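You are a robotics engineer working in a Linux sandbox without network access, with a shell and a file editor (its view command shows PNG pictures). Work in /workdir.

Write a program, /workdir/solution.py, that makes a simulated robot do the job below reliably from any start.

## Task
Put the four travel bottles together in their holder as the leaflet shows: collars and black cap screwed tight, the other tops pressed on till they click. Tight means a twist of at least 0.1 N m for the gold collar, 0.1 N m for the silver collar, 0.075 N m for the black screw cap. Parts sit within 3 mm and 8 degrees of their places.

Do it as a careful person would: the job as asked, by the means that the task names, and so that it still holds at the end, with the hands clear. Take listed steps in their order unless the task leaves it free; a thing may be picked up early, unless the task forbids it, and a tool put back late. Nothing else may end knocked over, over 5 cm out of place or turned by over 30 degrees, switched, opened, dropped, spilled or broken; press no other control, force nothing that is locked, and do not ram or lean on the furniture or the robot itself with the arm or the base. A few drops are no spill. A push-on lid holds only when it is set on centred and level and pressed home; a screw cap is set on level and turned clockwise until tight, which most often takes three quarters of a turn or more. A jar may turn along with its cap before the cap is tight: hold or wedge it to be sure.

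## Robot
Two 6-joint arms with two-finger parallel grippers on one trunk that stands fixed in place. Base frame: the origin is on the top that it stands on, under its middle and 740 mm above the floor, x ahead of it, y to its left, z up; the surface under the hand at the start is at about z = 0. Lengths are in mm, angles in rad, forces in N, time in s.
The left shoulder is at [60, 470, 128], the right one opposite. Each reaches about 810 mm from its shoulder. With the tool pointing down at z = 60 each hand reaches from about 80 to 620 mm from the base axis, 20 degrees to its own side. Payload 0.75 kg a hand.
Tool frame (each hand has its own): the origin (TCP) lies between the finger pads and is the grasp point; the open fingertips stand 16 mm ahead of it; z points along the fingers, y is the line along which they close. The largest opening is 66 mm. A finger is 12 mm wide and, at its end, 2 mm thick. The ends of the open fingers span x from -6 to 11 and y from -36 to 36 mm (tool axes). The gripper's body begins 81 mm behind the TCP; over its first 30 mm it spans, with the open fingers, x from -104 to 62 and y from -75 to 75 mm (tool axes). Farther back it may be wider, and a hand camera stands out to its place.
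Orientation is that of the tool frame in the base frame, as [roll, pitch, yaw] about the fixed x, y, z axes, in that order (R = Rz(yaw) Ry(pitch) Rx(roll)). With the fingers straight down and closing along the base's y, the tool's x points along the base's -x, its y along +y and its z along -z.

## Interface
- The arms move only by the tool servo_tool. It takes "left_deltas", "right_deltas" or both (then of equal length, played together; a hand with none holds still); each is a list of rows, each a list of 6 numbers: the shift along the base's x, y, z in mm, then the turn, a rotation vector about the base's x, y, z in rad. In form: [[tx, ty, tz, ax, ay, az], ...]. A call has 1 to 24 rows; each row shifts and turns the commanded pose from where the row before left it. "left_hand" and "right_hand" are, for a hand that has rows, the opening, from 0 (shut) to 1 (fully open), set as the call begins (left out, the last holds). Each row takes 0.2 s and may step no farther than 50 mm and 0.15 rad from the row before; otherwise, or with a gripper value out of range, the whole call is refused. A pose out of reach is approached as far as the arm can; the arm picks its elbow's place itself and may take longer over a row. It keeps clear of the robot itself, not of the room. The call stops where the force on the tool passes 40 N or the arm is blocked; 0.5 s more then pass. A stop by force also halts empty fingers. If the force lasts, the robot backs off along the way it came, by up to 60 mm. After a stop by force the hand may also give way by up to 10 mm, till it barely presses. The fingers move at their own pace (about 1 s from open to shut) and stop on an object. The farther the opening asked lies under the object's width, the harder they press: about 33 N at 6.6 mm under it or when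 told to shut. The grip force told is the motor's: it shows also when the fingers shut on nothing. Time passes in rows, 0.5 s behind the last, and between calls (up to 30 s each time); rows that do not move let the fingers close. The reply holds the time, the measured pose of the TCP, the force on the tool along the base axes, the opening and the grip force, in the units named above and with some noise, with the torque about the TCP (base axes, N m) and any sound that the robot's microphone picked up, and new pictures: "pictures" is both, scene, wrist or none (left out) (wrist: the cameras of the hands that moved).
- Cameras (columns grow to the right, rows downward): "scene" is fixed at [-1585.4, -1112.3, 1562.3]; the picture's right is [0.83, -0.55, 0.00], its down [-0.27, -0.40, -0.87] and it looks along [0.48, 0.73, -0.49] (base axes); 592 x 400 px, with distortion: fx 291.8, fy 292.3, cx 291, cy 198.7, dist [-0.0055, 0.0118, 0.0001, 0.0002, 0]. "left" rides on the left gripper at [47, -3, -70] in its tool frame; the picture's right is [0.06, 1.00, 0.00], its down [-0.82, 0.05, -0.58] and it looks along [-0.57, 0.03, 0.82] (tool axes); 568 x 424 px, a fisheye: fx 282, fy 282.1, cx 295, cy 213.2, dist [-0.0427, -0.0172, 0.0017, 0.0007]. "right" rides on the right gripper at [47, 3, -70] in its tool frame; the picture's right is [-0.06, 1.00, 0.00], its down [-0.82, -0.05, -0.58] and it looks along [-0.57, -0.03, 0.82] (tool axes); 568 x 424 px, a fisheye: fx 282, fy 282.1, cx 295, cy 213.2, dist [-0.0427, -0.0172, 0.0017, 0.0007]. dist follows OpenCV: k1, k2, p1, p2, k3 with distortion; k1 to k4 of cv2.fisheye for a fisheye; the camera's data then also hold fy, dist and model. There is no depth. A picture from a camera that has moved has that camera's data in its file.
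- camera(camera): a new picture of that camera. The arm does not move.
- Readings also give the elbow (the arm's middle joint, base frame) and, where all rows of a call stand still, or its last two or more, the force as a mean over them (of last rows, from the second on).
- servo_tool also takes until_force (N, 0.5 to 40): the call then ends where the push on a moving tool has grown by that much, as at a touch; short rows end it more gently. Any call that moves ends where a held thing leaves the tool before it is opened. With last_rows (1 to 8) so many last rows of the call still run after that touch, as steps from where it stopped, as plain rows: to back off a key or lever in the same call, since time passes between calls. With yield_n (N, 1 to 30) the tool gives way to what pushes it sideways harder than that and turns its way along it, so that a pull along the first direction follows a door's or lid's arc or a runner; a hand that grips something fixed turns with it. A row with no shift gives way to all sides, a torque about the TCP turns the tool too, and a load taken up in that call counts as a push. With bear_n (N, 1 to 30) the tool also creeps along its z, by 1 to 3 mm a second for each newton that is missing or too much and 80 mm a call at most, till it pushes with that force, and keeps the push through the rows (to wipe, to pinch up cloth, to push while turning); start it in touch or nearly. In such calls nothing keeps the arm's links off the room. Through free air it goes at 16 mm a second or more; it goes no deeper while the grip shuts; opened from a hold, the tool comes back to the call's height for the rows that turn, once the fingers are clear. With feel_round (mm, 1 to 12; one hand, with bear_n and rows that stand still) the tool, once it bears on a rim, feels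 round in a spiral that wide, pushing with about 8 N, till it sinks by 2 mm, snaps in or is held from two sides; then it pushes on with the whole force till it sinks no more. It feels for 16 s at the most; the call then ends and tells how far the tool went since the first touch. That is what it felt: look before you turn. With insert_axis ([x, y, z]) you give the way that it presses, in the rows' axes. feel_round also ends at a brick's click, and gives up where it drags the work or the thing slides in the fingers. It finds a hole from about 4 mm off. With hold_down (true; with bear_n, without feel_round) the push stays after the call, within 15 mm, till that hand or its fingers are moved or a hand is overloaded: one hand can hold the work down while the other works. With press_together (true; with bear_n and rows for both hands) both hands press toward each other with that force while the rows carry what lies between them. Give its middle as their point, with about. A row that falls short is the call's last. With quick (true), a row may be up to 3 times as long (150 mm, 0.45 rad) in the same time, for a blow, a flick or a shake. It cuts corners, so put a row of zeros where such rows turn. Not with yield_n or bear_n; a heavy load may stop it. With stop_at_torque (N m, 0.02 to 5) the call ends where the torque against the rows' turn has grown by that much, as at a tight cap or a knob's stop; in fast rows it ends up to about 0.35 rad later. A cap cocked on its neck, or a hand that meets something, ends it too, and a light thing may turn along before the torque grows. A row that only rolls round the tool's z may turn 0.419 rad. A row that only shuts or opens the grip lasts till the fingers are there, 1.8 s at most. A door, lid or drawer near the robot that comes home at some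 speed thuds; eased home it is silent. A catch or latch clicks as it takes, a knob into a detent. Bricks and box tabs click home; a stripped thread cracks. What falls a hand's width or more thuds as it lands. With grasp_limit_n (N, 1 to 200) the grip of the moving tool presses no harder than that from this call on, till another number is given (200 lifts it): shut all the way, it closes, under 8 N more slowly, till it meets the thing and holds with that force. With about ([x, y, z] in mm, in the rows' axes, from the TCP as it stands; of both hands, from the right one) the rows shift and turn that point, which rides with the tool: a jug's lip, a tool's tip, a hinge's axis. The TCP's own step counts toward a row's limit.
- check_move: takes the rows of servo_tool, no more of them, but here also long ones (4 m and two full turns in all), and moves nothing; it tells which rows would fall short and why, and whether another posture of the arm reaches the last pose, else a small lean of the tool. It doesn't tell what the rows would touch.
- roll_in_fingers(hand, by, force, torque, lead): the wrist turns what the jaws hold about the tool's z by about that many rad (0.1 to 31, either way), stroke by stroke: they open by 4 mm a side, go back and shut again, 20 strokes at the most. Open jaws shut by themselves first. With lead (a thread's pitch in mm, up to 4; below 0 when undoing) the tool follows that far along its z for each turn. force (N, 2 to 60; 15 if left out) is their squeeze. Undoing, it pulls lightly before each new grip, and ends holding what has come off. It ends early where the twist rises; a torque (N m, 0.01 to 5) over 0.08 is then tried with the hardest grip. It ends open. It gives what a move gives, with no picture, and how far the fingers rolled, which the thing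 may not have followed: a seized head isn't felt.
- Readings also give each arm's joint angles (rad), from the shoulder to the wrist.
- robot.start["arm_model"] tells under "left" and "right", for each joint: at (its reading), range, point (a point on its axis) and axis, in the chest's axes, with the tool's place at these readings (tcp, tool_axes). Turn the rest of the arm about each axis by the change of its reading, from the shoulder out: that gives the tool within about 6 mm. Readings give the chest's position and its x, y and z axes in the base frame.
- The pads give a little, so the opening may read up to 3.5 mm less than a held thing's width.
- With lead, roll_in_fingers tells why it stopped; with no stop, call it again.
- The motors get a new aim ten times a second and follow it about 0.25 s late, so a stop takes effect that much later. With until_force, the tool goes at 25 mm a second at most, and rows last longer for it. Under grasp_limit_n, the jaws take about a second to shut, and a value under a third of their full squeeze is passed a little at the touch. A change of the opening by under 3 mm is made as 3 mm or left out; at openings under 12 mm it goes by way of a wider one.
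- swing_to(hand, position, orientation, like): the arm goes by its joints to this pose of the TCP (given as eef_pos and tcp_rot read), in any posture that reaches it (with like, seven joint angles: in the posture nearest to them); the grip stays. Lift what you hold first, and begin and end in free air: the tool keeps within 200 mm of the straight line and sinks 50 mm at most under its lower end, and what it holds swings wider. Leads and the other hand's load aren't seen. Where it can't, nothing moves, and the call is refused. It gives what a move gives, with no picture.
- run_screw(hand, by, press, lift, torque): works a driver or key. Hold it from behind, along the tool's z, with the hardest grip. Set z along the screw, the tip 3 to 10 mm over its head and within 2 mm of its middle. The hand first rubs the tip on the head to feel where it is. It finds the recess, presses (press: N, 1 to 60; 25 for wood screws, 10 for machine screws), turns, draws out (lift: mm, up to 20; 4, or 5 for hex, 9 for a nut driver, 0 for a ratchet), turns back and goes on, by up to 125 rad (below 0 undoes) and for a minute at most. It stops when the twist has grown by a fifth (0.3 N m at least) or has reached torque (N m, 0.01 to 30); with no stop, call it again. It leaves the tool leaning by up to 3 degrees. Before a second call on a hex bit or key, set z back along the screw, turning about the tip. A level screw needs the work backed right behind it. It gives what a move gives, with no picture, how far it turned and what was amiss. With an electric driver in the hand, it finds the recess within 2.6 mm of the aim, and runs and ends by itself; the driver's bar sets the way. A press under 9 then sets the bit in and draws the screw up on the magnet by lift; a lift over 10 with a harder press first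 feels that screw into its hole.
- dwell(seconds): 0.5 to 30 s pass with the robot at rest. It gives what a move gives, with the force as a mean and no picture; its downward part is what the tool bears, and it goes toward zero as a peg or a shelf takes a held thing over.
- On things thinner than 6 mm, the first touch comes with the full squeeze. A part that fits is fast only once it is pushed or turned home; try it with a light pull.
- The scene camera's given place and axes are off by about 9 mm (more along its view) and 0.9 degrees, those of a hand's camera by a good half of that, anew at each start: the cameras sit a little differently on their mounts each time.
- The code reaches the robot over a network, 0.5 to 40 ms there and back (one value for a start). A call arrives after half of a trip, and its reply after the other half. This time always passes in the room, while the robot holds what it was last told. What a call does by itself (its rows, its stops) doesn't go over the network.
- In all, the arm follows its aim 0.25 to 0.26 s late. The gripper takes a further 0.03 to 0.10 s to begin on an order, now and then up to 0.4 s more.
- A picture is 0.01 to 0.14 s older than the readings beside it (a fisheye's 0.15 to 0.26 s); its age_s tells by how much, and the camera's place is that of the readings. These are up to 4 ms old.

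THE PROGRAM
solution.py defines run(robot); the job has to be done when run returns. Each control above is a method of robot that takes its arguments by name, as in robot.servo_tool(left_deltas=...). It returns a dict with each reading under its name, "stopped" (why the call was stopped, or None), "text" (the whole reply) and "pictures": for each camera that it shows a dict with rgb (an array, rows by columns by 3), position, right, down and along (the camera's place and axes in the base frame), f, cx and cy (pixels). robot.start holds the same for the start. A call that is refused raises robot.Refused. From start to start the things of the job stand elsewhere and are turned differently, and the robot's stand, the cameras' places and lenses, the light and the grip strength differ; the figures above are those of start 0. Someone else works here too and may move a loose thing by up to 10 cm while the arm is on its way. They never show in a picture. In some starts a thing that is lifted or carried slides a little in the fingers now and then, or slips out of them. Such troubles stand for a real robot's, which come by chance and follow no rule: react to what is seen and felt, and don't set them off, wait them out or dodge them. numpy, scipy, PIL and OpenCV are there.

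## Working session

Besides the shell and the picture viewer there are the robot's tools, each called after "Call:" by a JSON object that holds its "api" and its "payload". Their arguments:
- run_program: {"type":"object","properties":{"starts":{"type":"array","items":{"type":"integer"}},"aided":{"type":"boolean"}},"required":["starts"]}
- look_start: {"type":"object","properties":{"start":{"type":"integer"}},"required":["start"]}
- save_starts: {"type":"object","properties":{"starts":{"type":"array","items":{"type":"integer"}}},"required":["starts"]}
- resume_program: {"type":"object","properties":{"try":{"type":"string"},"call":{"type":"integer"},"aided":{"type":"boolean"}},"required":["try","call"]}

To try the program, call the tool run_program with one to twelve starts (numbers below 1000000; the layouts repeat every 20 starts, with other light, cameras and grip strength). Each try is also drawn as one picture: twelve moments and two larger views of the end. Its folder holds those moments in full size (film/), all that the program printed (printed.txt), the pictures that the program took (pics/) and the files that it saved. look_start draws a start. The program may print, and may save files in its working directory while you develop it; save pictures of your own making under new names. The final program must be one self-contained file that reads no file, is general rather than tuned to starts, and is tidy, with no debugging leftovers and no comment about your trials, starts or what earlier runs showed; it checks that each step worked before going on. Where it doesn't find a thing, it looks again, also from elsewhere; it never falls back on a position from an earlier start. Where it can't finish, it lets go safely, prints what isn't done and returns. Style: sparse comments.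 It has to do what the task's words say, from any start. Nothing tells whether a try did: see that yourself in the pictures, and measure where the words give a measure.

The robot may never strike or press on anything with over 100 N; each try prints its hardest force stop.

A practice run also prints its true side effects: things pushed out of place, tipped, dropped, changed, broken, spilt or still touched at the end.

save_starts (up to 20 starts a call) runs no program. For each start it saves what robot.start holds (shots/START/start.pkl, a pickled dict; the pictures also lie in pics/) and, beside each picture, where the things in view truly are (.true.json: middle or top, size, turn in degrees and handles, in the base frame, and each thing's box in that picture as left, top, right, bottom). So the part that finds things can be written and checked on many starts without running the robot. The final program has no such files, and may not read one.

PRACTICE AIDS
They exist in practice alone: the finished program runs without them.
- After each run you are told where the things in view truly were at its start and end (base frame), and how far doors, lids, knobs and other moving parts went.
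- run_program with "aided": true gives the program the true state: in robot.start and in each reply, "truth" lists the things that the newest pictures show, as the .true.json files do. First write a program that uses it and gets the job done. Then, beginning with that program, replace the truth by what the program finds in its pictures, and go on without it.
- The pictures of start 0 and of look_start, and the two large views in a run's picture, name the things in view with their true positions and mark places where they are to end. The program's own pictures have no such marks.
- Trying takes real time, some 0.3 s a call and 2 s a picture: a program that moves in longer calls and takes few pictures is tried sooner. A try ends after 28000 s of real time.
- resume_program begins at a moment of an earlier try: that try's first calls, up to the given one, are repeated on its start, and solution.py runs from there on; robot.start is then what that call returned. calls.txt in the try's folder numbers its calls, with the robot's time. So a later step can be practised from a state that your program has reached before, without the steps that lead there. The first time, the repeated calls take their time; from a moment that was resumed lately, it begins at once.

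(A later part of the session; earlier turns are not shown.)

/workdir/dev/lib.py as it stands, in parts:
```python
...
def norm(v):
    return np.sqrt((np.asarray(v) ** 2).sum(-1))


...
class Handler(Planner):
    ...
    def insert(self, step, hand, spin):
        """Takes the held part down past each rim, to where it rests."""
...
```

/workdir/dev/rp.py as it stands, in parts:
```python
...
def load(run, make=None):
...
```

Call:
{"api": "run_program", "payload": {"starts": [2000,2001,2002,2003,2004,2005,2006,2007,2008,2009]}}

```text
start 2000: the program ran to its end; ended at 1043 s after 584 calls; force stops 0; side effects: none; picture: runs/058_start2000/film.png
truly, at the start (base frame, mm): spray bottle middle [425.0, -16.0, 37.0], turned 166.0 degrees; dropper bottle middle [235.0, 13.0, 34.0], turned 124.0 degrees; roller bottle middle [357.0, -87.0, 37.0], turned -92.0 degrees; dabber bottle middle [369.0, 64.0, 27.0], turned -19.0 degrees; spray pump middle [350.0, -303.0, 51.0], turned -90.0 degrees; pipette middle [350.0, -348.0, 49.0], turned -90.0 degrees; gold collar middle [553.0, -352.0, 7.0], turned 139.0 degrees; spray head middle [127.0, -56.0, 7.0], turned -122.0 degrees; blue cap middle [403.0, -427.0, 17.0], turned 68.0 degrees; silver collar middle [383.0, 147.0, 7.0], turned -143.0 degrees; red bulb middle [427.0, -186.0, 9.0], turned -10.0 degrees; roller ball middle [455.0, -284.0, 7.0], turned -92.0 degrees; black screw cap middle [347.0, -191.0, 11.0], turned -135.0 degrees; glass stopper middle [350.0, -438.0, 64.0], turned -90.0 degrees; bottle leaflet middle [599.0, -80.0, 133.0], turned -90.0 degrees
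truly, at the end (base frame, mm): spray bottle middle [290.0, 9.0, 45.0], turned -90.0 degrees; dropper bottle middle [290.0, -55.0, 42.0], turned 90.0 degrees; roller bottle middle [290.0, -113.0, 45.0], turned -91.0 degrees; dabber bottle middle [290.0, -170.0, 35.0], turned 0.0 degrees; pipette middle [290.0, -55.0, 55.0], turned -91.0 degrees; gold collar middle [290.0, 9.0, 80.0], turned -26.0 degrees; blue cap middle [290.0, 9.0, 98.0], turned -46.0 degrees; silver collar middle [290.0, -55.0, 74.0], turned -5.0 degrees; red bulb middle [290.0, -55.0, 98.0], turned 133.0 degrees; black screw cap middle [290.0, -113.0, 87.0], turned -30.0 degrees; glass stopper middle [290.0, -170.0, 56.0], turned -45.0 degrees
spray bottle: in place
dropper bottle: in place
roller bottle: in place
dabber bottle: in place
spray pump: in place
pipette: in place
roller ball: clicked home
glass stopper: clicked home
gold collar: tight at 0.33 N m
silver collar: tight at 0.29 N m
black screw cap: tight at 0.16 N m
spray head: clicked home
red bulb: clicked home
blue cap: clicked home

start 2001: the program ran to its end; ended at 1003 s after 549 calls; force stops 0; side effects: none; picture: runs/058_start2001/film.png
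truly, at the start (base frame, mm): spray bottle middle [237.0, 236.0, 37.0], turned 9.0 degrees; dropper bottle middle [324.0, 422.0, 34.0], turned 172.0 degrees; roller bottle middle [450.0, 288.0, 37.0], turned -4.0 degrees; dabber bottle middle [144.0, -2.0, 27.0], turned 150.0 degrees; spray pump middle [350.0, -153.0, 51.0], turned -90.0 degrees; pipette middle [350.0, -198.0, 49.0], turned -90.0 degrees; gold collar middle [129.0, 94.0, 7.0], turned -98.0 degrees; blue cap middle [359.0, 56.0, 17.0], turned -77.0 degrees; silver collar middle [436.0, -53.0, 7.0], turned -11.0 degrees; red bulb middle [295.0, 356.0, 9.0], turned 115.0 degrees; roller ball middle [259.0, -166.0, 7.0], turned 84.0 degrees; black screw cap middle [125.0, -336.0, 11.0], turned -167.0 degrees; glass stopper middle [350.0, -288.0, 64.0], turned -90.0 degrees; bottle leaflet middle [603.0, -15.0, 133.0], turned -89.0 degrees; perfume box middle [670.0, -340.0, 63.0], turned -89.0 degrees
truly, at the end (base frame, mm): spray bottle middle [290.0, 160.0, 45.0], turned 1.0 degrees; dropper bottle middle [290.0, 94.0, 42.0], turned 90.0 degrees; roller bottle middle [290.0, 37.0, 45.0], turned -1.0 degrees; dabber bottle middle [291.0, -20.0, 35.0], turned 180.0 degrees; blue cap middle [290.0, 160.0, 98.0], turned -161.0 degrees; glass stopper middle [291.0, -20.0, 56.0], turned -60.0 degrees
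spray bottle: in place
dropper bottle: in place
roller bottle: in place
dabber bottle: in place
spray pump: in place
pipette: in place
roller ball: clicked home
glass stopper: clicked home
gold collar: tight at 0.23 N m
silver collar: tight at 0.22 N m
black screw cap: tight at 0.29 N m
spray head: clicked home
red bulb: clicked home
blue cap: clicked home

start 2002: the program ran to its end; ended at 965 s after 545 calls; force stops 0; side effects: none; picture: runs/058_start2002/film.png
truly, at the start (base frame, mm): spray bottle middle [124.0, 193.0, 37.0], turned 160.0 degrees; dropper bottle middle [123.0, -6.0, 34.0], turned 22.0 degrees; roller bottle middle [375.0, 295.0, 37.0], turned 6.0 degrees; dabber bottle middle [279.0, 296.0, 27.0], turned 120.0 degrees; spray pump middle [300.0, -203.0, 51.0], turned -90.0 degrees; pipette middle [300.0, -248.0, 49.0], turned -90.0 degrees; gold collar middle [227.0, -419.0, 7.0], turned 127.0 degrees; spray head middle [265.0, -333.0, 7.0], turned -33.0 degrees; blue cap middle [176.0, -305.0, 17.0], turned -57.0 degrees; silver collar middle [373.0, 25.0, 7.0], turned 80.0 degrees; red bulb middle [368.0, 104.0, 9.0], turned -15.0 degrees; roller ball middle [173.0, -77.0, 7.0], turned -85.0 degrees; black screw cap middle [403.0, -162.0, 11.0], turned -134.0 degrees; glass stopper middle [300.0, -338.0, 64.0], turned -90.0 degrees; bottle leaflet middle [540.0, 95.0, 133.0], turned -93.0 degrees; perfume box middle [620.0, -390.0, 63.0], turned -89.0 degrees
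truly, at the end (base frame, mm): spray bottle middle [240.0, 110.0, 45.0], turned -180.0 degrees; dropper bottle middle [240.0, 45.0, 42.0], turned 0.0 degrees; dabber bottle middle [240.0, -70.0, 35.0], turned 90.0 degrees; blue cap middle [240.0, 110.0, 98.0], turned -166.0 degrees; silver collar middle [240.0, 45.0, 74.0], turned -118.0 degrees; perfume box middle [620.0, -468.0, 63.0], turned -92.0 degrees; perfume box middle [620.0, -546.0, 55.0], turned -88.0 degrees; perfume box middle [620.0, -390.0, 63.0], turned -89.0 degrees
spray bottle: in place
dropper bottle: in place
roller bottle: in place
dabber bottle: in place
spray pump: in place
pipette: in place
roller ball: clicked home
glass stopper: clicked home
gold collar: tight at 0.14 N m
silver collar: tight at 0.18 N m
black screw cap: tight at 0.20 N m
spray head: clicked home
red bulb: clicked home
blue cap: clicked home

start 2003: the program ran to its end; ended at 1156 s after 647 calls; force stops 0; side effects: none; picture: runs/058_start2003/film.png
truly, at the start (base frame, mm): spray bottle middle [343.0, 204.0, 37.0], turned 26.0 degrees; dropper bottle middle [235.0, -44.0, 34.0], turned -22.0 degrees; roller bottle middle [508.0, 406.0, 37.0], turned 130.0 degrees; dabber bottle middle [97.0, 148.0, 27.0], turned 44.0 degrees; spray pump middle [350.0, -153.0, 51.0], turned -90.0 degrees; pipette middle [350.0, -198.0, 49.0], turned -90.0 degrees; gold collar middle [448.0, -223.0, 7.0], turned 179.0 degrees; spray head middle [439.0, -22.0, 7.0], turned 18.0 degrees; blue cap middle [240.0, -188.0, 17.0], turned 11.0 degrees; silver collar middle [378.0, 37.0, 7.0], turned 57.0 degrees; red bulb middle [442.0, 397.0, 9.0], turned -149.0 degrees; roller ball middle [414.0, -235.0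, 7.0], turned 40.0 degrees; black screw cap middle [382.0, 104.0, 11.0], turned 154.0 degrees; glass stopper middle [350.0, -288.0, 64.0], turned -90.0 degrees; bottle leaflet middle [587.0, 50.0, 133.0], turned -95.0 degrees; perfume box middle [670.0, -340.0, 63.0], turned -89.0 degrees
truly, at the end (base frame, mm): spray bottle middle [290.0, 160.0, 45.0], turned 0.0 degrees; dropper bottle middle [290.0, 94.0, 42.0], turned -90.0 degrees; roller bottle middle [290.0, 37.0, 45.0], turned 89.0 degrees; dabber bottle middle [289.0, -20.0, 35.0], turned 90.0 degrees; blue cap middle [290.0, 160.0, 98.0], turned -147.0 degrees; silver collar middle [290.0, 94.0, 74.0], turned -142.0 degrees; black screw cap middle [290.0, 37.0, 87.0], turned -134.0 degrees; glass stopper middle [289.0, -20.0, 56.0], turned -75.0 degrees
spray bottle: in place
dropper bottle: in place
roller bottle: in place
dabber bottle: in place
spray pump: in place
pipette: in place
roller ball: clicked home
glass stopper: clicked home
gold collar: tight at 0.31 N m
silver collar: tight at 0.29 N m
black screw cap: tight at 0.15 N m
spray head: clicked home
red bulb: clicked home
blue cap: clicked home

start 2004: the program ran to its end; ended at 953 s after 542 calls; force stops 0; side effects: none; picture: runs/058_start2004/film.png
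truly, at the start (base frame, mm): spray bottle middle [427.0, 373.0, 37.0], turned 100.0 degrees; dropper bottle middle [392.0, 34.0, 34.0], turned 173.0 degrees; roller bottle middle [237.0, 369.0, 37.0], turned -156.0 degrees; dabber bottle middle [244.0, 248.0, 27.0], turned 168.0 degrees; spray pump middle [350.0, -153.0, 51.0], turned -90.0 degrees; pipette middle [350.0, -198.0, 49.0], turned -90.0 degrees; gold collar middle [169.0, 28.0, 7.0], turned 47.0 degrees; spray head middle [528.0, -217.0, 7.0], turned 150.0 degrees; blue cap middle [450.0, -90.0, 17.0], turned -35.0 degrees; silver collar middle [340.0, -42.0, 7.0], turned 28.0 degrees; red bulb middle [409.0, 452.0, 9.0], turned -78.0 degrees; roller ball middle [217.0, -39.0, 7.0], turned 52.0 degrees; black screw cap middle [276.0, -333.0, 11.0], turned -73.0 degrees; glass stopper middle [350.0, -288.0, 64.0], turned -90.0 degrees; bottle leaflet middle [599.0, 70.0, 133.0], turned -90.0 degrees
truly, at the end (base frame, mm): spray bottle middle [290.0, 159.0, 45.0], turned 90.0 degrees; dropper bottle middle [290.0, 95.0, 42.0], turned 180.0 degrees; roller bottle middle [290.0, 37.0, 45.0], turned 178.0 degrees; dabber bottle middle [289.0, -20.0, 35.0], turned -180.0 degrees; blue cap middle [290.0, 159.0, 98.0], turned 15.0 degrees; silver collar middle [290.0, 95.0, 74.0], turned 79.0 degrees; red bulb middle [290.0, 95.0, 98.0], turned 13.0 degrees; black screw cap middle [290.0, 37.0, 87.0], turned 122.0 degrees; glass stopper middle [289.0, -20.0, 56.0], turned -61.0 degrees
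spray bottle: in place
dropper bottle: in place
roller bottle: in place
dabber bottle: in place
spray pump: in place
pipette: in place
roller ball: clicked home
glass stopper: clicked home
gold collar: tight at 0.21 N m
silver collar: tight at 0.19 N m
black screw cap: tight at 0.22 N m
spray head: clicked home
red bulb: clicked home
blue cap: clicked home

start 2005: the program ran to its end; ended at 951 s after 555 calls; force stops 0; side effects: none; picture: runs/058_start2005/film.png
truly, at the start (base frame, mm): spray bottle middle [395.0, 60.0, 37.0], turned -126.0 degrees; dropper bottle middle [187.0, 201.0, 34.0], turned 22.0 degrees; roller bottle middle [149.0, 330.0, 37.0], turned 144.0 degrees; dabber bottle middle [193.0, 26.0, 27.0], turned -110.0 degrees; spray pump middle [350.0, -253.0, 51.0], turned -90.0 degrees; pipette middle [350.0, -298.0, 49.0], turned -90.0 degrees; gold collar middle [170.0, -27.0, 7.0], turned 89.0 degrees; spray head middle [177.0, -143.0, 7.0], turned -149.0 degrees; blue cap middle [369.0, -156.0, 17.0], turned 167.0 degrees; silver collar middle [306.0, 243.0, 7.0], turned -10.0 degrees; red bulb middle [247.0, 181.0, 9.0], turned -49.0 degrees; roller ball middle [247.0, -352.0, 7.0], turned -45.0 degrees; black screw cap middle [496.0, -345.0, 11.0], turned -32.0 degrees; glass stopper middle [350.0, -388.0, 64.0], turned -90.0 degrees; bottle leaflet middle [573.0, -69.0, 133.0], turned -87.0 degrees; perfume box middle [670.0, -440.0, 63.0], turned -89.0 degrees
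truly, at the end (base frame, mm): spray bottle middle [290.0, 59.0, 45.0], turned -180.0 degrees; dropper bottle middle [290.0, -5.0, 42.0], turned 0.0 degrees; roller bottle middle [290.0, -63.0, 45.0], turned 89.0 degrees; dabber bottle middle [290.0, -120.0, 35.0], turned -90.0 degrees; blue cap middle [290.0, 59.0, 98.0], turned -178.0 degrees; silver collar middle [290.0, -5.0, 74.0], turned 122.0 degrees; red bulb middle [290.0, -5.0, 98.0], turned 67.0 degrees; black screw cap middle [290.0, -63.0, 87.0], turned 126.0 degrees; glass stopper middle [290.0, -120.0, 56.0], turned -60.0 degrees
spray bottle: in place
dropper bottle: in place
roller bottle: in place
dabber bottle: in place
spray pump: in place
pipette: in place
roller ball: clicked home
glass stopper: clicked home
gold collar: tight at 0.21 N m
silver collar: tight at 0.17 N m
black screw cap: tight at 0.19 N m
spray head: clicked home
red bulb: clicked home
blue cap: clicked home

start 2006: the program ran to its end; ended at 979 s after 572 calls; force stops 0; side effects: none; picture: runs/058_start2006/film.png
truly, at the start (base frame, mm): spray bottle middle [265.0, 157.0, 37.0], turned -113.0 degrees; dropper bottle middle [86.0, 183.0, 34.0], turned 123.0 degrees; roller bottle middle [304.0, -22.0, 37.0], turned 84.0 degrees; dabber bottle middle [301.0, 44.0, 27.0], turned -1.0 degrees; spray pump middle [300.0, -303.0, 51.0], turned -90.0 degrees; pipette middle [300.0, -348.0, 49.0], turned -90.0 degrees; gold collar middle [344.0, -226.0, 7.0], turned -143.0 degrees; spray head middle [292.0, -94.0, 7.0], turned -52.0 degrees; blue cap middle [167.0, -215.0, 17.0], turned 140.0 degrees; silver collar middle [311.0, 229.0, 7.0], turned 138.0 degrees; red bulb middle [355.0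, -67.0, 9.0], turned -129.0 degrees; roller ball middle [174.0, -274.0, 7.0], turned 47.0 degrees; black screw cap middle [157.0, -10.0, 11.0], turned -95.0 degrees; glass stopper middle [300.0, -438.0, 64.0], turned -90.0 degrees; bottle leaflet middle [518.0, 14.0, 133.0], turned -86.0 degrees
truly, at the end (base frame, mm): spray bottle middle [240.0, 9.0, 45.0], turned -90.0 degrees; dropper bottle middle [240.0, -55.0, 42.0], turned 180.0 degrees; roller bottle middle [240.0, -114.0, 45.0], turned 89.0 degrees; dabber bottle middle [240.0, -170.0, 35.0], turned 1.0 degrees; spray pump middle [240.0, 9.0, 63.0], turned -13.0 degrees; gold collar middle [240.0, 9.0, 80.0], turned 59.0 degrees; blue cap middle [240.0, 9.0, 98.0], turned -44.0 degrees; silver collar middle [240.0, -55.0, 74.0], turned -49.0 degrees; red bulb middle [240.0, -55.0, 98.0], turned 47.0 degrees; black screw cap middle [240.0, -114.0, 87.0], turned 149.0 degrees; glass stopper middle [240.0, -170.0, 56.0], turned -43.0 degrees; perfume box middle [620.0, -490.0, 63.0], turned -89.0 degrees; perfume box middle [620.0, -568.0, 63.0], turned -92.0 degrees
spray bottle: in place
dropper bottle: in place
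roller bottle: in place
dabber bottle: in place
spray pump: in place
pipette: in place
roller ball: clicked home
glass stopper: clicked home
gold collar: tight at 0.23 N m
silver collar: tight at 0.19 N m
black screw cap: tight at 0.14 N m
spray head: clicked home
red bulb: clicked home
blue cap: clicked home

start 2007: the program ran to its end; ended at 1010 s after 555 calls; force stops 0; side effects: none; picture: runs/058_start2007/film.png
truly, at the start (base frame, mm): spray bottle middle [295.0, 356.0, 37.0], turned 131.0 degrees; dropper bottle middle [353.0, 4.0, 34.0], turned -24.0 degrees; roller bottle middle [179.0, 307.0, 37.0], turned -55.0 degrees; dabber bottle middle [239.0, -101.0, 27.0], turned 12.0 degrees; spray pump middle [350.0, -253.0, 51.0], turned -90.0 degrees; pipette middle [350.0, -298.0, 49.0], turned -90.0 degrees; gold collar middle [225.0, -354.0, 7.0], turned 102.0 degrees; spray head middle [392.0, -303.0, 7.0], turned -63.0 degrees; blue cap middle [387.0, -195.0, 17.0], turned 100.0 degrees; silver collar middle [178.0, -95.0, 7.0], turned 170.0 degrees; red bulb middle [239.0, 102.0, 9.0], turned 158.0 degrees; roller ball middle [406.0, -94.0, 7.0], turned -123.0 degrees; black screw cap middle [239.0, -43.0, 11.0], turned 84.0 degrees; glass stopper middle [350.0, -388.0, 64.0], turned -90.0 degrees; bottle leaflet middle [575.0, 5.0, 133.0], turned -83.0 degrees
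truly, at the end (base frame, mm): spray bottle middle [290.0, 60.0, 45.0], turned 90.0 degrees; dropper bottle middle [290.0, -5.0, 42.0], turned -1.0 degrees; roller bottle middle [290.0, -63.0, 45.0], turned -91.0 degrees; dabber bottle middle [290.0, -120.0, 35.0], turned 0.0 degrees; gold collar middle [290.0, 60.0, 80.0], turned -157.0 degrees; blue cap middle [290.0, 60.0, 98.0], turned 68.0 degrees; silver collar middle [290.0, -5.0, 74.0], turned -27.0 degrees; red bulb middle [290.0, -5.0, 98.0], turned -16.0 degrees; black screw cap middle [290.0, -63.0, 87.0], turned 13.0 degrees; glass stopper middle [290.0, -120.0, 56.0], turned -45.0 degrees
spray bottle: in place
dropper bottle: in place
roller bottle: in place
dabber bottle: in place
spray pump: in place
pipette: in place
roller ball: clicked home
glass stopper: clicked home
gold collar: tight at 0.32 N m
silver collar: tight at 0.21 N m
black screw cap: tight at 0.28 N m
spray head: clicked home
red bulb: clicked home
blue cap: clicked home

start 2008: the program ran to its end; ended at 918 s after 533 calls; force stops 0; side effects: none; picture: runs/058_start2008/film.png
truly, at the start (base frame, mm): spray bottle middle [199.0, 188.0, 37.0], turned -68.0 degrees; dropper bottle middle [181.0, 358.0, 34.0], turned -105.0 degrees; roller bottle middle [237.0, 64.0, 37.0], turned -87.0 degrees; dabber bottle middle [376.0, 214.0, 27.0], turned 151.0 degrees; spray pump middle [350.0, -253.0, 51.0], turned -90.0 degrees; pipette middle [350.0, -298.0, 49.0], turned -90.0 degrees; gold collar middle [355.0, 44.0, 7.0], turned 55.0 degrees; spray head middle [220.0, -126.0, 7.0], turned -124.0 degrees; blue cap middle [259.0, -253.0, 17.0], turned 12.0 degrees; silver collar middle [421.0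, 311.0, 7.0], turned 65.0 degrees; red bulb middle [317.0, 166.0, 9.0], turned 34.0 degrees; roller ball middle [222.0, -102.0, 7.0], turned 180.0 degrees; black screw cap middle [183.0, -405.0, 11.0], turned 60.0 degrees; glass stopper middle [350.0, -388.0, 64.0], turned -90.0 degrees; bottle leaflet middle [523.0, -36.0, 133.0], turned -91.0 degrees
truly, at the end (base frame, mm): spray bottle middle [290.0, 60.0, 45.0], turned -89.0 degrees; dropper bottle middle [290.0, -5.0, 42.0], turned -90.0 degrees; roller bottle middle [290.0, -63.0, 45.0], turned -91.0 degrees; dabber bottle middle [289.0, -120.0, 35.0], turned 180.0 degrees; gold collar middle [290.0, 60.0, 80.0], turned -145.0 degrees; blue cap middle [290.0, 60.0, 98.0], turned -176.0 degrees; silver collar middle [290.0, -5.0, 74.0], turned -148.0 degrees; red bulb middle [290.0, -6.0, 98.0], turned 13.0 degrees; black screw cap middle [290.0, -63.0, 87.0], turned 146.0 degrees; glass stopper middle [289.0, -120.0, 56.0], turned -46.0 degrees
spray bottle: in place
dropper bottle: in place
roller bottle: in place
dabber bottle: in place
spray pump: in place
pipette: in place
roller ball: clicked home
glass stopper: clicked home
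gold collar: tight at 0.17 N m
silver collar: tight at 0.26 N m
black screw cap: tight at 0.18 N m
spray head: clicked home
red bulb: clicked home
blue cap: clicked home

start 2009: the program ran to its end; ended at 957 s after 547 calls; force stops 0; side effects: none; picture: runs/058_start2009/film.png
truly, at the start (base frame, mm): spray bottle middle [264.0, 329.0, 37.0], turned -110.0 degrees; dropper bottle middle [364.0, 298.0, 34.0], turned -175.0 degrees; roller bottle middle [413.0, 318.0, 37.0], turned 10.0 degrees; dabber bottle middle [342.0, 232.0, 27.0], turned -107.0 degrees; spray pump middle [350.0, -152.0, 51.0], turned -90.0 degrees; pipette middle [350.0, -197.0, 49.0], turned -90.0 degrees; gold collar middle [53.0, -141.0, 7.0], turned 51.0 degrees; spray head middle [107.0, -185.0, 7.0], turned 35.0 degrees; blue cap middle [369.0, 52.0, 17.0], turned -127.0 degrees; silver collar middle [419.0, 130.0, 7.0], turned -37.0 degrees; red bulb middle [212.0, 227.0, 9.0], turned 33.0 degrees; roller ball middle [441.0, 23.0, 7.0], turned -140.0 degrees; black screw cap middle [277.0, -231.0, 11.0], turned -104.0 degrees; glass stopper middle [350.0, -287.0, 64.0], turned -90.0 degrees; bottle leaflet middle [580.0, 50.0, 133.0], turned -94.0 degrees
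truly, at the end (base frame, mm): spray bottle middle [290.0, 160.0, 45.0], turned -90.0 degrees; dropper bottle middle [290.0, 95.0, 42.0], turned -180.0 degrees; roller bottle middle [290.0, 37.0, 45.0], turned 0.0 degrees; dabber bottle middle [291.0, -19.0, 35.0], turned -90.0 degrees; blue cap middle [290.0, 160.0, 98.0], turned 5.0 degrees; silver collar middle [290.0, 95.0, 74.0], turned 126.0 degrees; red bulb middle [290.0, 95.0, 98.0], turned 6.0 degrees; black screw cap middle [290.0, 37.0, 87.0], turned 141.0 degrees; glass stopper middle [291.0, -19.0, 56.0], turned -75.0 degrees
spray bottle: in place
dropper bottle: in place
roller bottle: in place
dabber bottle: in place
spray pump: in place
pipette: in place
roller ball: clicked home
glass stopper: clicked home
gold collar: tight at 0.24 N m
silver collar: tight at 0.24 N m
black screw cap: tight at 0.17 N m
spray head: clicked home
red bulb: clicked home
blue cap: clicked home
```

```bash
cd /workdir; md5sum solution.py /tmp/final_058.py; ls runs/058_start2003 runs/058_start2003/film; ls runs/058_start2003/pics | wc -l; ls runs/058_start2003/pics | tail -4; python -c "
from PIL import Image; import glob
print(Image.open('runs/058_start2003/film.png').size)
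for f in sorted(glob.glob('runs/058_start2003/film/*.png'))[-4:]: print(f,Image.open(f).size)"
```

```text
291ca04527695cff68eb49ae0bfbff2c  solution.py
291ca04527695cff68eb49ae0bfbff2c  /tmp/final_058.py
runs/058_start2003:
calls.txt
film
film.png
pics
printed.txt
solution.py

runs/058_start2003/film:
00_0s.png
01_33s.png
02_74s.png
03_129s.png
04_186s.png
05_273s.png
06_379s.png
07_524s.png
08_725s.png
09_852s.png
10_995s.png
11_1156s.png
374
696_left.json
696_left.png
702_left.json
702_left.png
(1280, 1000)
runs/058_start2003/film/08_725s.png (640, 400)
runs/058_start2003/film/09_852s.png (640, 400)
runs/058_start2003/film/10_995s.png (640, 400)
runs/058_start2003/film/11_1156s.png (640, 400)
```

View /workdir/runs/058_start2002/film.png

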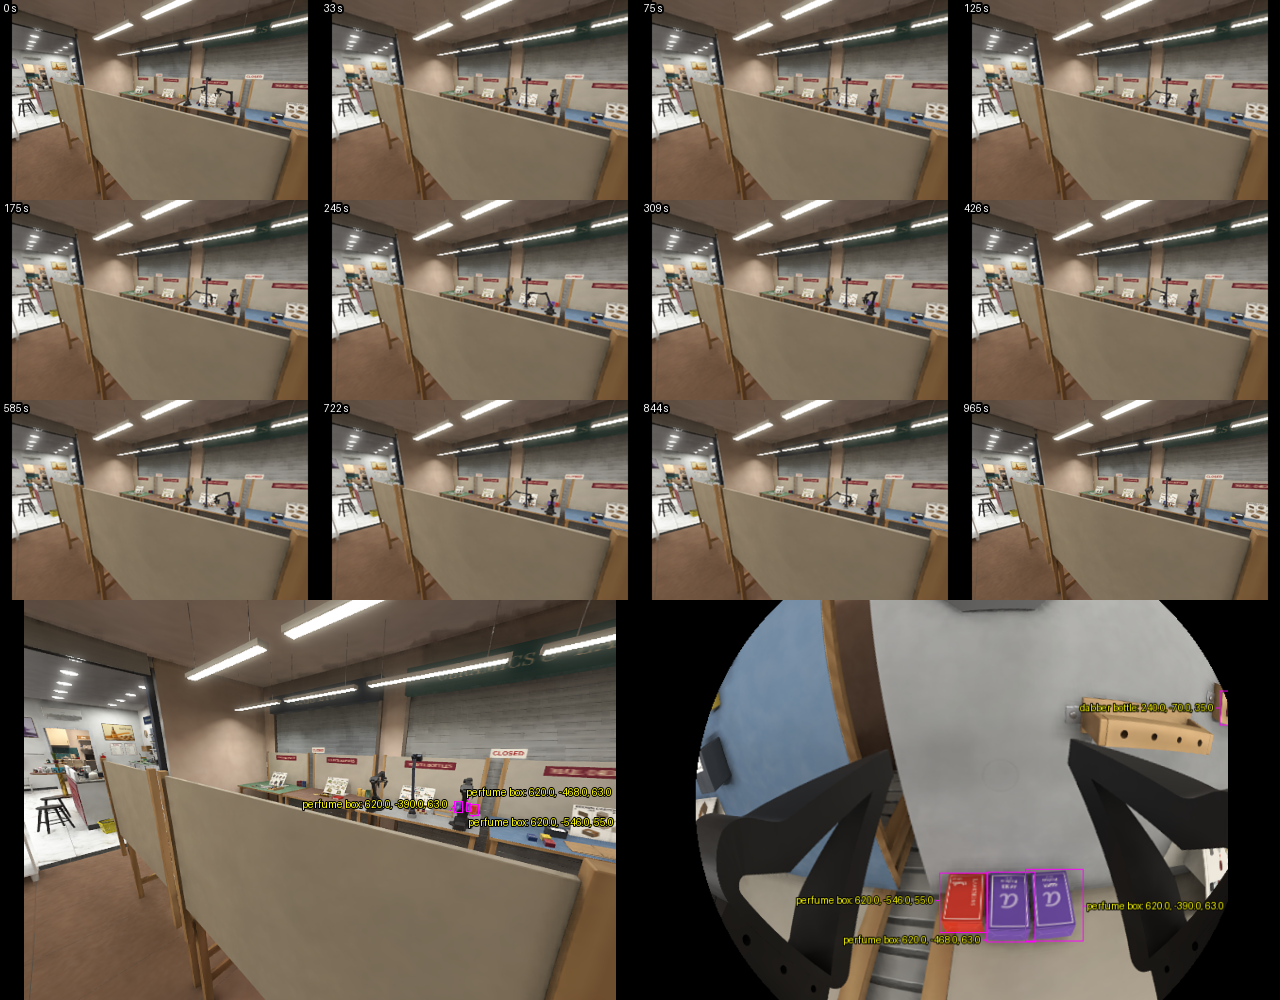

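```bash
cd /workdir; cat runs/058_start2003/pics/702_left.json | head -c 500; echo; cat > /tmp/endv.py <<'E'
import sys,glob,json,numpy as np,cv2
sys.path.insert(0,'/workdir/dev')
ims=[]
for d in sorted(glob.glob('/workdir/runs/%s_*'%sys.argv[1])):
    f=sorted(glob.glob(d+'/pics/*.png'))[-1]; im=cv2.imread(f); im=cv2.resize(im,None,fx=.75,fy=.75,interpolation=cv2.INTER_AREA)
    cv2.putText(im,d[-4:]+' '+f.split('/')[-1],(3,16),0,.55,(0,255,255),2); ims.append(im)
while len(ims)%4: ims.append(ims[0]*0)
cv2.imwrite('/tmp/o.png',np.vstack([np.hstack(ims[i:i+4]) for i in range(0,len(ims),4)]))
E
python /tmp/endv.py 058
```

```text
{"position": [261.9, 191.3, 239.8], "right": [0.8188, 0.5728, 0.0394], "down": [0.447, -0.679, 0.5824], "along": [0.3604, -0.4592, -0.812], "f": 282.0, "cx": 295.0, "cy": 213.2, "fy": 282.1, "dist": [-0.0427, -0.0172, 0.0017, 0.0007], "model": "fisheye", "age_s": 0.194}
```

View /tmp/o.png

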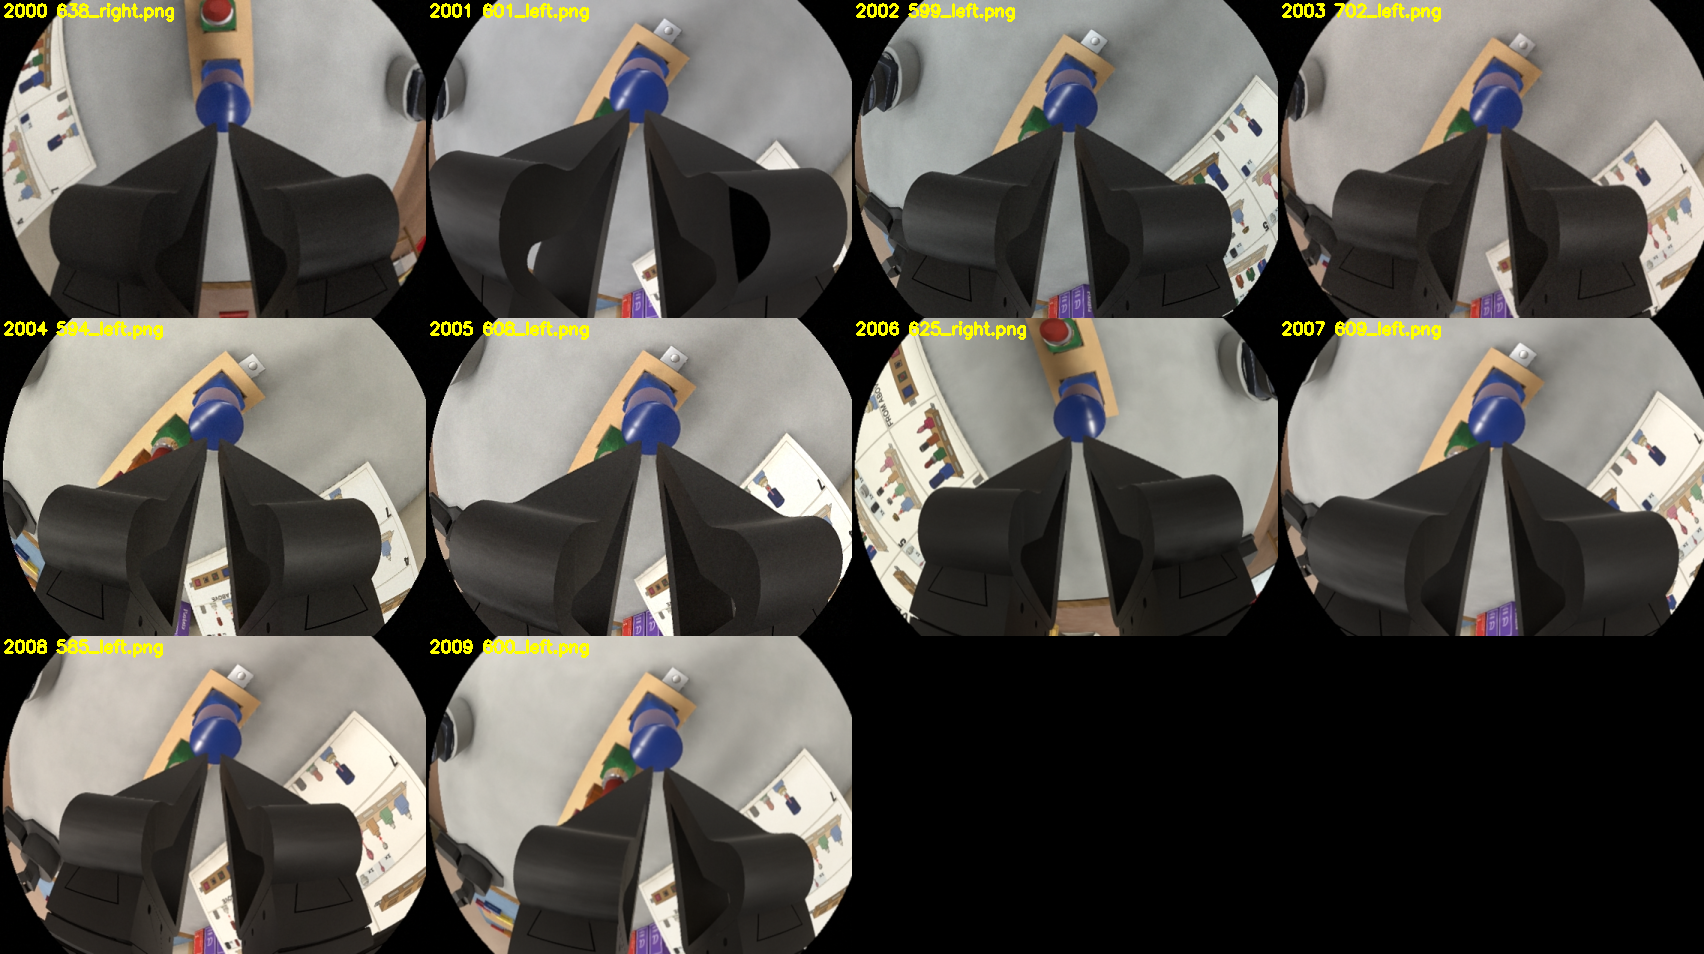

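```bash
cd /workdir; cat > /tmp/endv2.py <<'E'
import sys,glob,json,numpy as np,cv2
ims=[]
for s,c in (('2001',(290,70,70)),('2002',(240,0,70)),('2003',(290,70,70))):
    fs=sorted(glob.glob('/workdir/runs/058_start%s/pics/*.png'%s))[-26:]; keep=[]
    for f in fs:
        j=json.load(open(f[:-3]+'json')); d=np.array(c)-j['position']; n=np.linalg.norm(d)
        if d@j['along']/n>.72: keep.append(f)
    keep=[keep[i] for i in np.linspace(0,len(keep)-2,8).astype(int)]
    for f in keep:
        im=cv2.imread(f)[:260,90:500].copy(); cv2.putText(im,s+' '+f.split('/')[-1][:5],(3,16),0,.55,(0,255,255),2); ims.append(im)
cv2.imwrite('/tmp/o.png',np.vstack([np.hstack(ims[i:i+4]) for i in range(0,len(ims),4)]))
for d in sorted(glob.glob('/workdir/runs/058_*')):
    hi=[int(f.split('/')[-1][:3]) for f in sorted(glob.glob(d+'/pics/*t.json')) if json.load(open(f))['position'][2]>268]
    print(d[-4:],'high viewpoints after the first survey:',[i for i in hi if i>30])
E
python /tmp/endv2.py
```

```text
2000 high viewpoints after the first survey: [31, 32, 33, 35, 36, 38, 54, 55, 56, 58, 59, 60, 62, 63, 64, 66, 67, 70, 71, 72, 74, 75, 76, 77, 79, 80, 81, 83]
2001 high viewpoints after the first survey: [31, 32, 33, 35, 36, 38]
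2002 high viewpoints after the first survey: [31, 32, 33, 35, 36, 38, 155]
2003 high viewpoints after the first survey: [31, 32, 33, 35, 36, 38, 69, 71, 72, 73, 75, 76, 77, 78, 80, 81, 82, 85, 86, 88, 89, 90, 91, 93, 94, 95, 96, 98]
2004 high viewpoints after the first survey: [31, 32, 33, 35, 36, 38]
2005 high viewpoints after the first survey: [31, 32, 33, 35, 36, 38]
2006 high viewpoints after the first survey: [31, 32, 33, 35, 36, 38]
2007 high viewpoints after the first survey: [31, 32, 33, 35, 36, 38]
2008 high viewpoints after the first survey: [31, 32, 33, 35, 36, 38]
2009 high viewpoints after the first survey: [31, 32, 33, 35, 36, 38]
```

View /tmp/o.png

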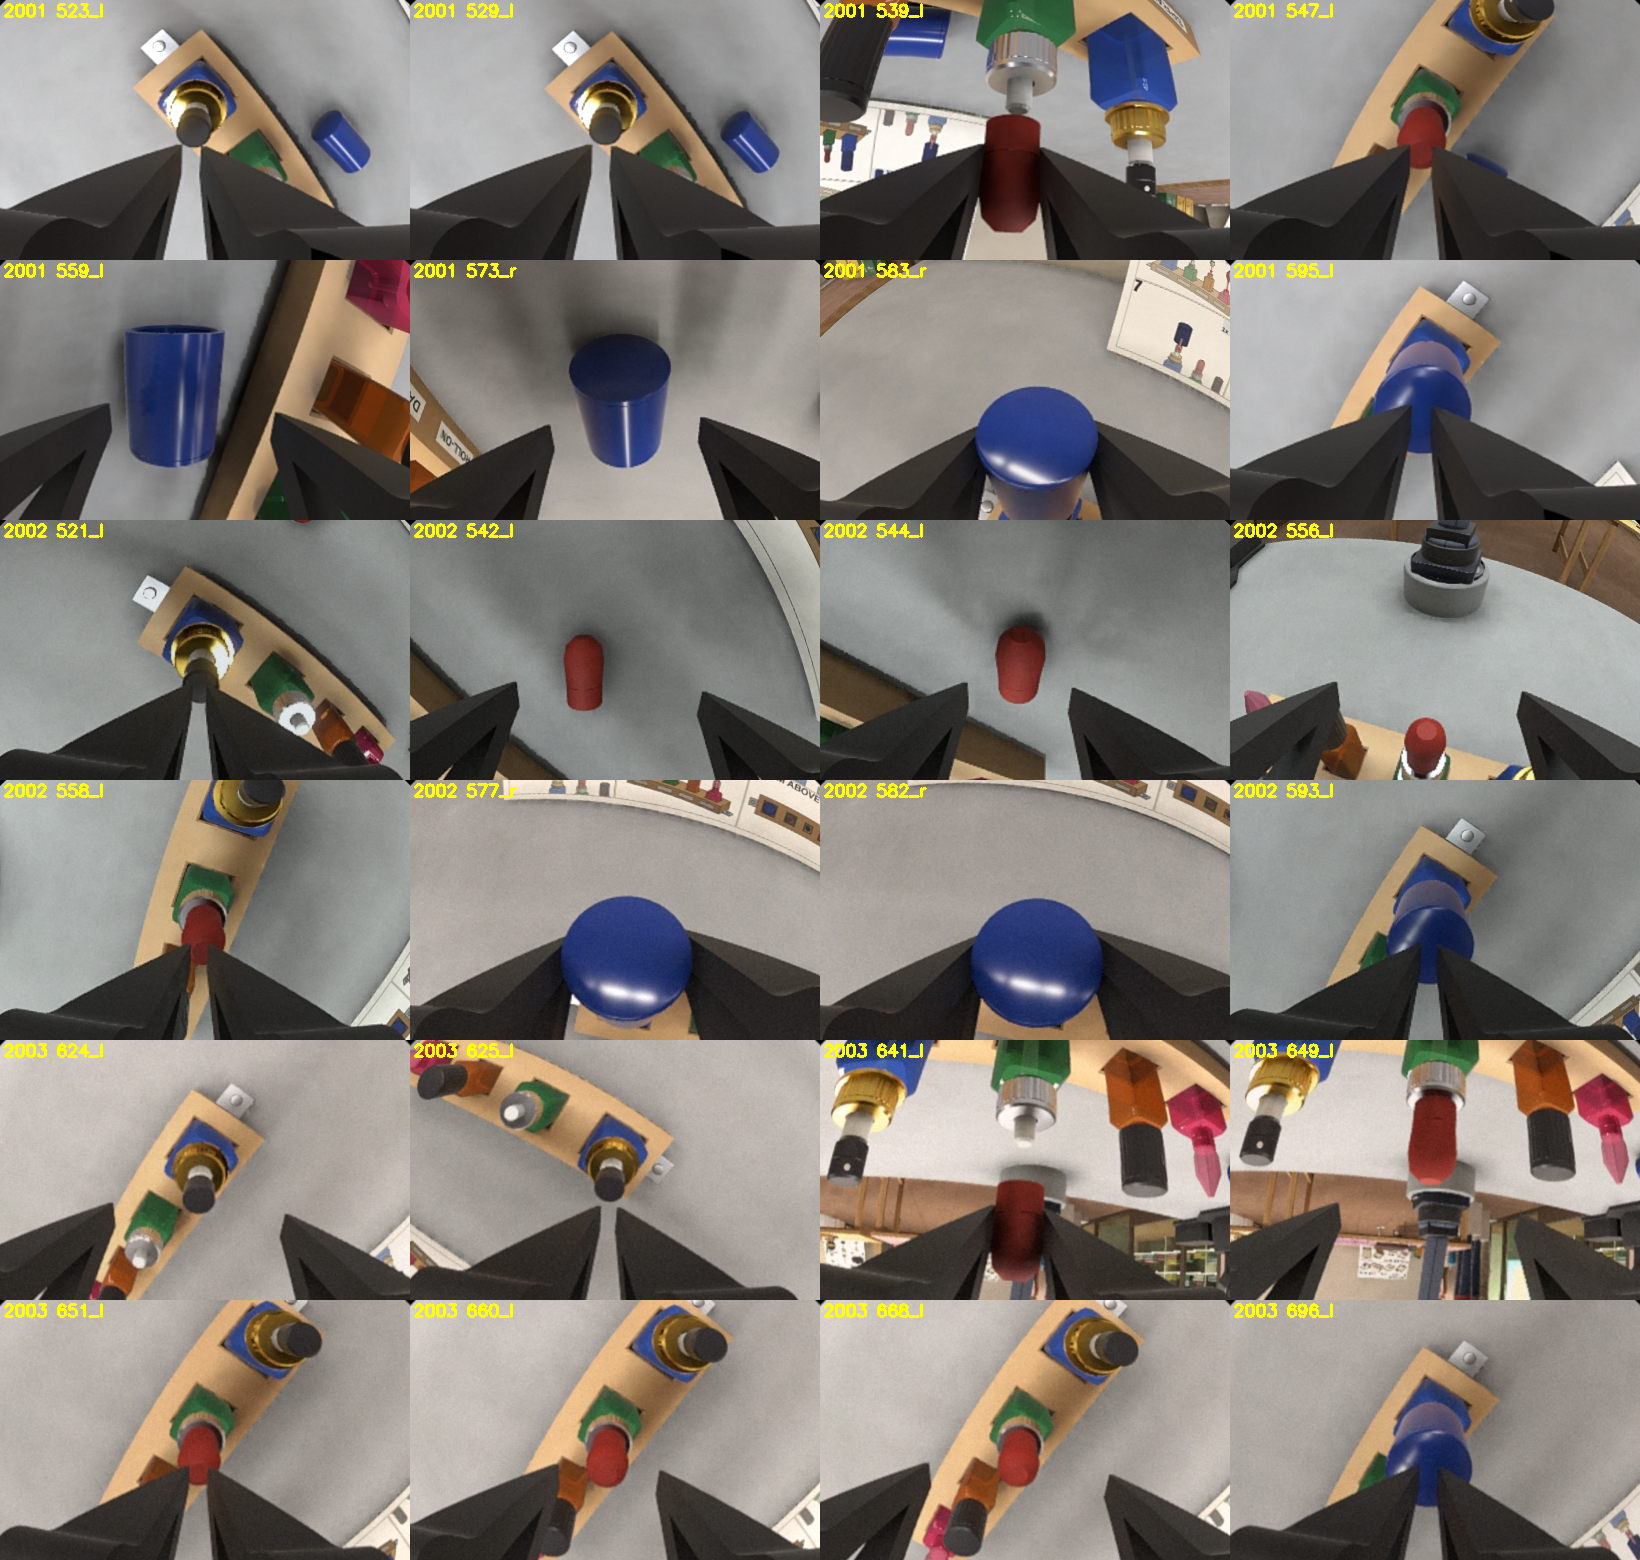

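```bash
cd /workdir; cat > /tmp/endv3.py <<'E'
import sys,glob,json,numpy as np,cv2
ims=[]
for s,lo,hi in (('2000',41,54),('2000',83,88),('2003',56,69),('2003',98,103),('2002',146,160)):
    for f in sorted(glob.glob('/workdir/runs/058_start%s/pics/*t.png'%s)):
        if lo<=int(f.split('/')[-1][:3])<=hi:
            im=cv2.resize(cv2.imread(f),None,fx=.42,fy=.42,interpolation=cv2.INTER_AREA); cv2.putText(im,s+' '+f.split('/')[-1][:5],(3,14),0,.5,(0,255,255),2); ims.append(im)
while len(ims)%7: ims.append(ims[0]*0)
cv2.imwrite('/tmp/o.png',np.vstack([np.hstack(ims[i:i+7]) for i in range(0,len(ims),7)]))
E
python /tmp/endv3.py
```

```text
(no output)
```

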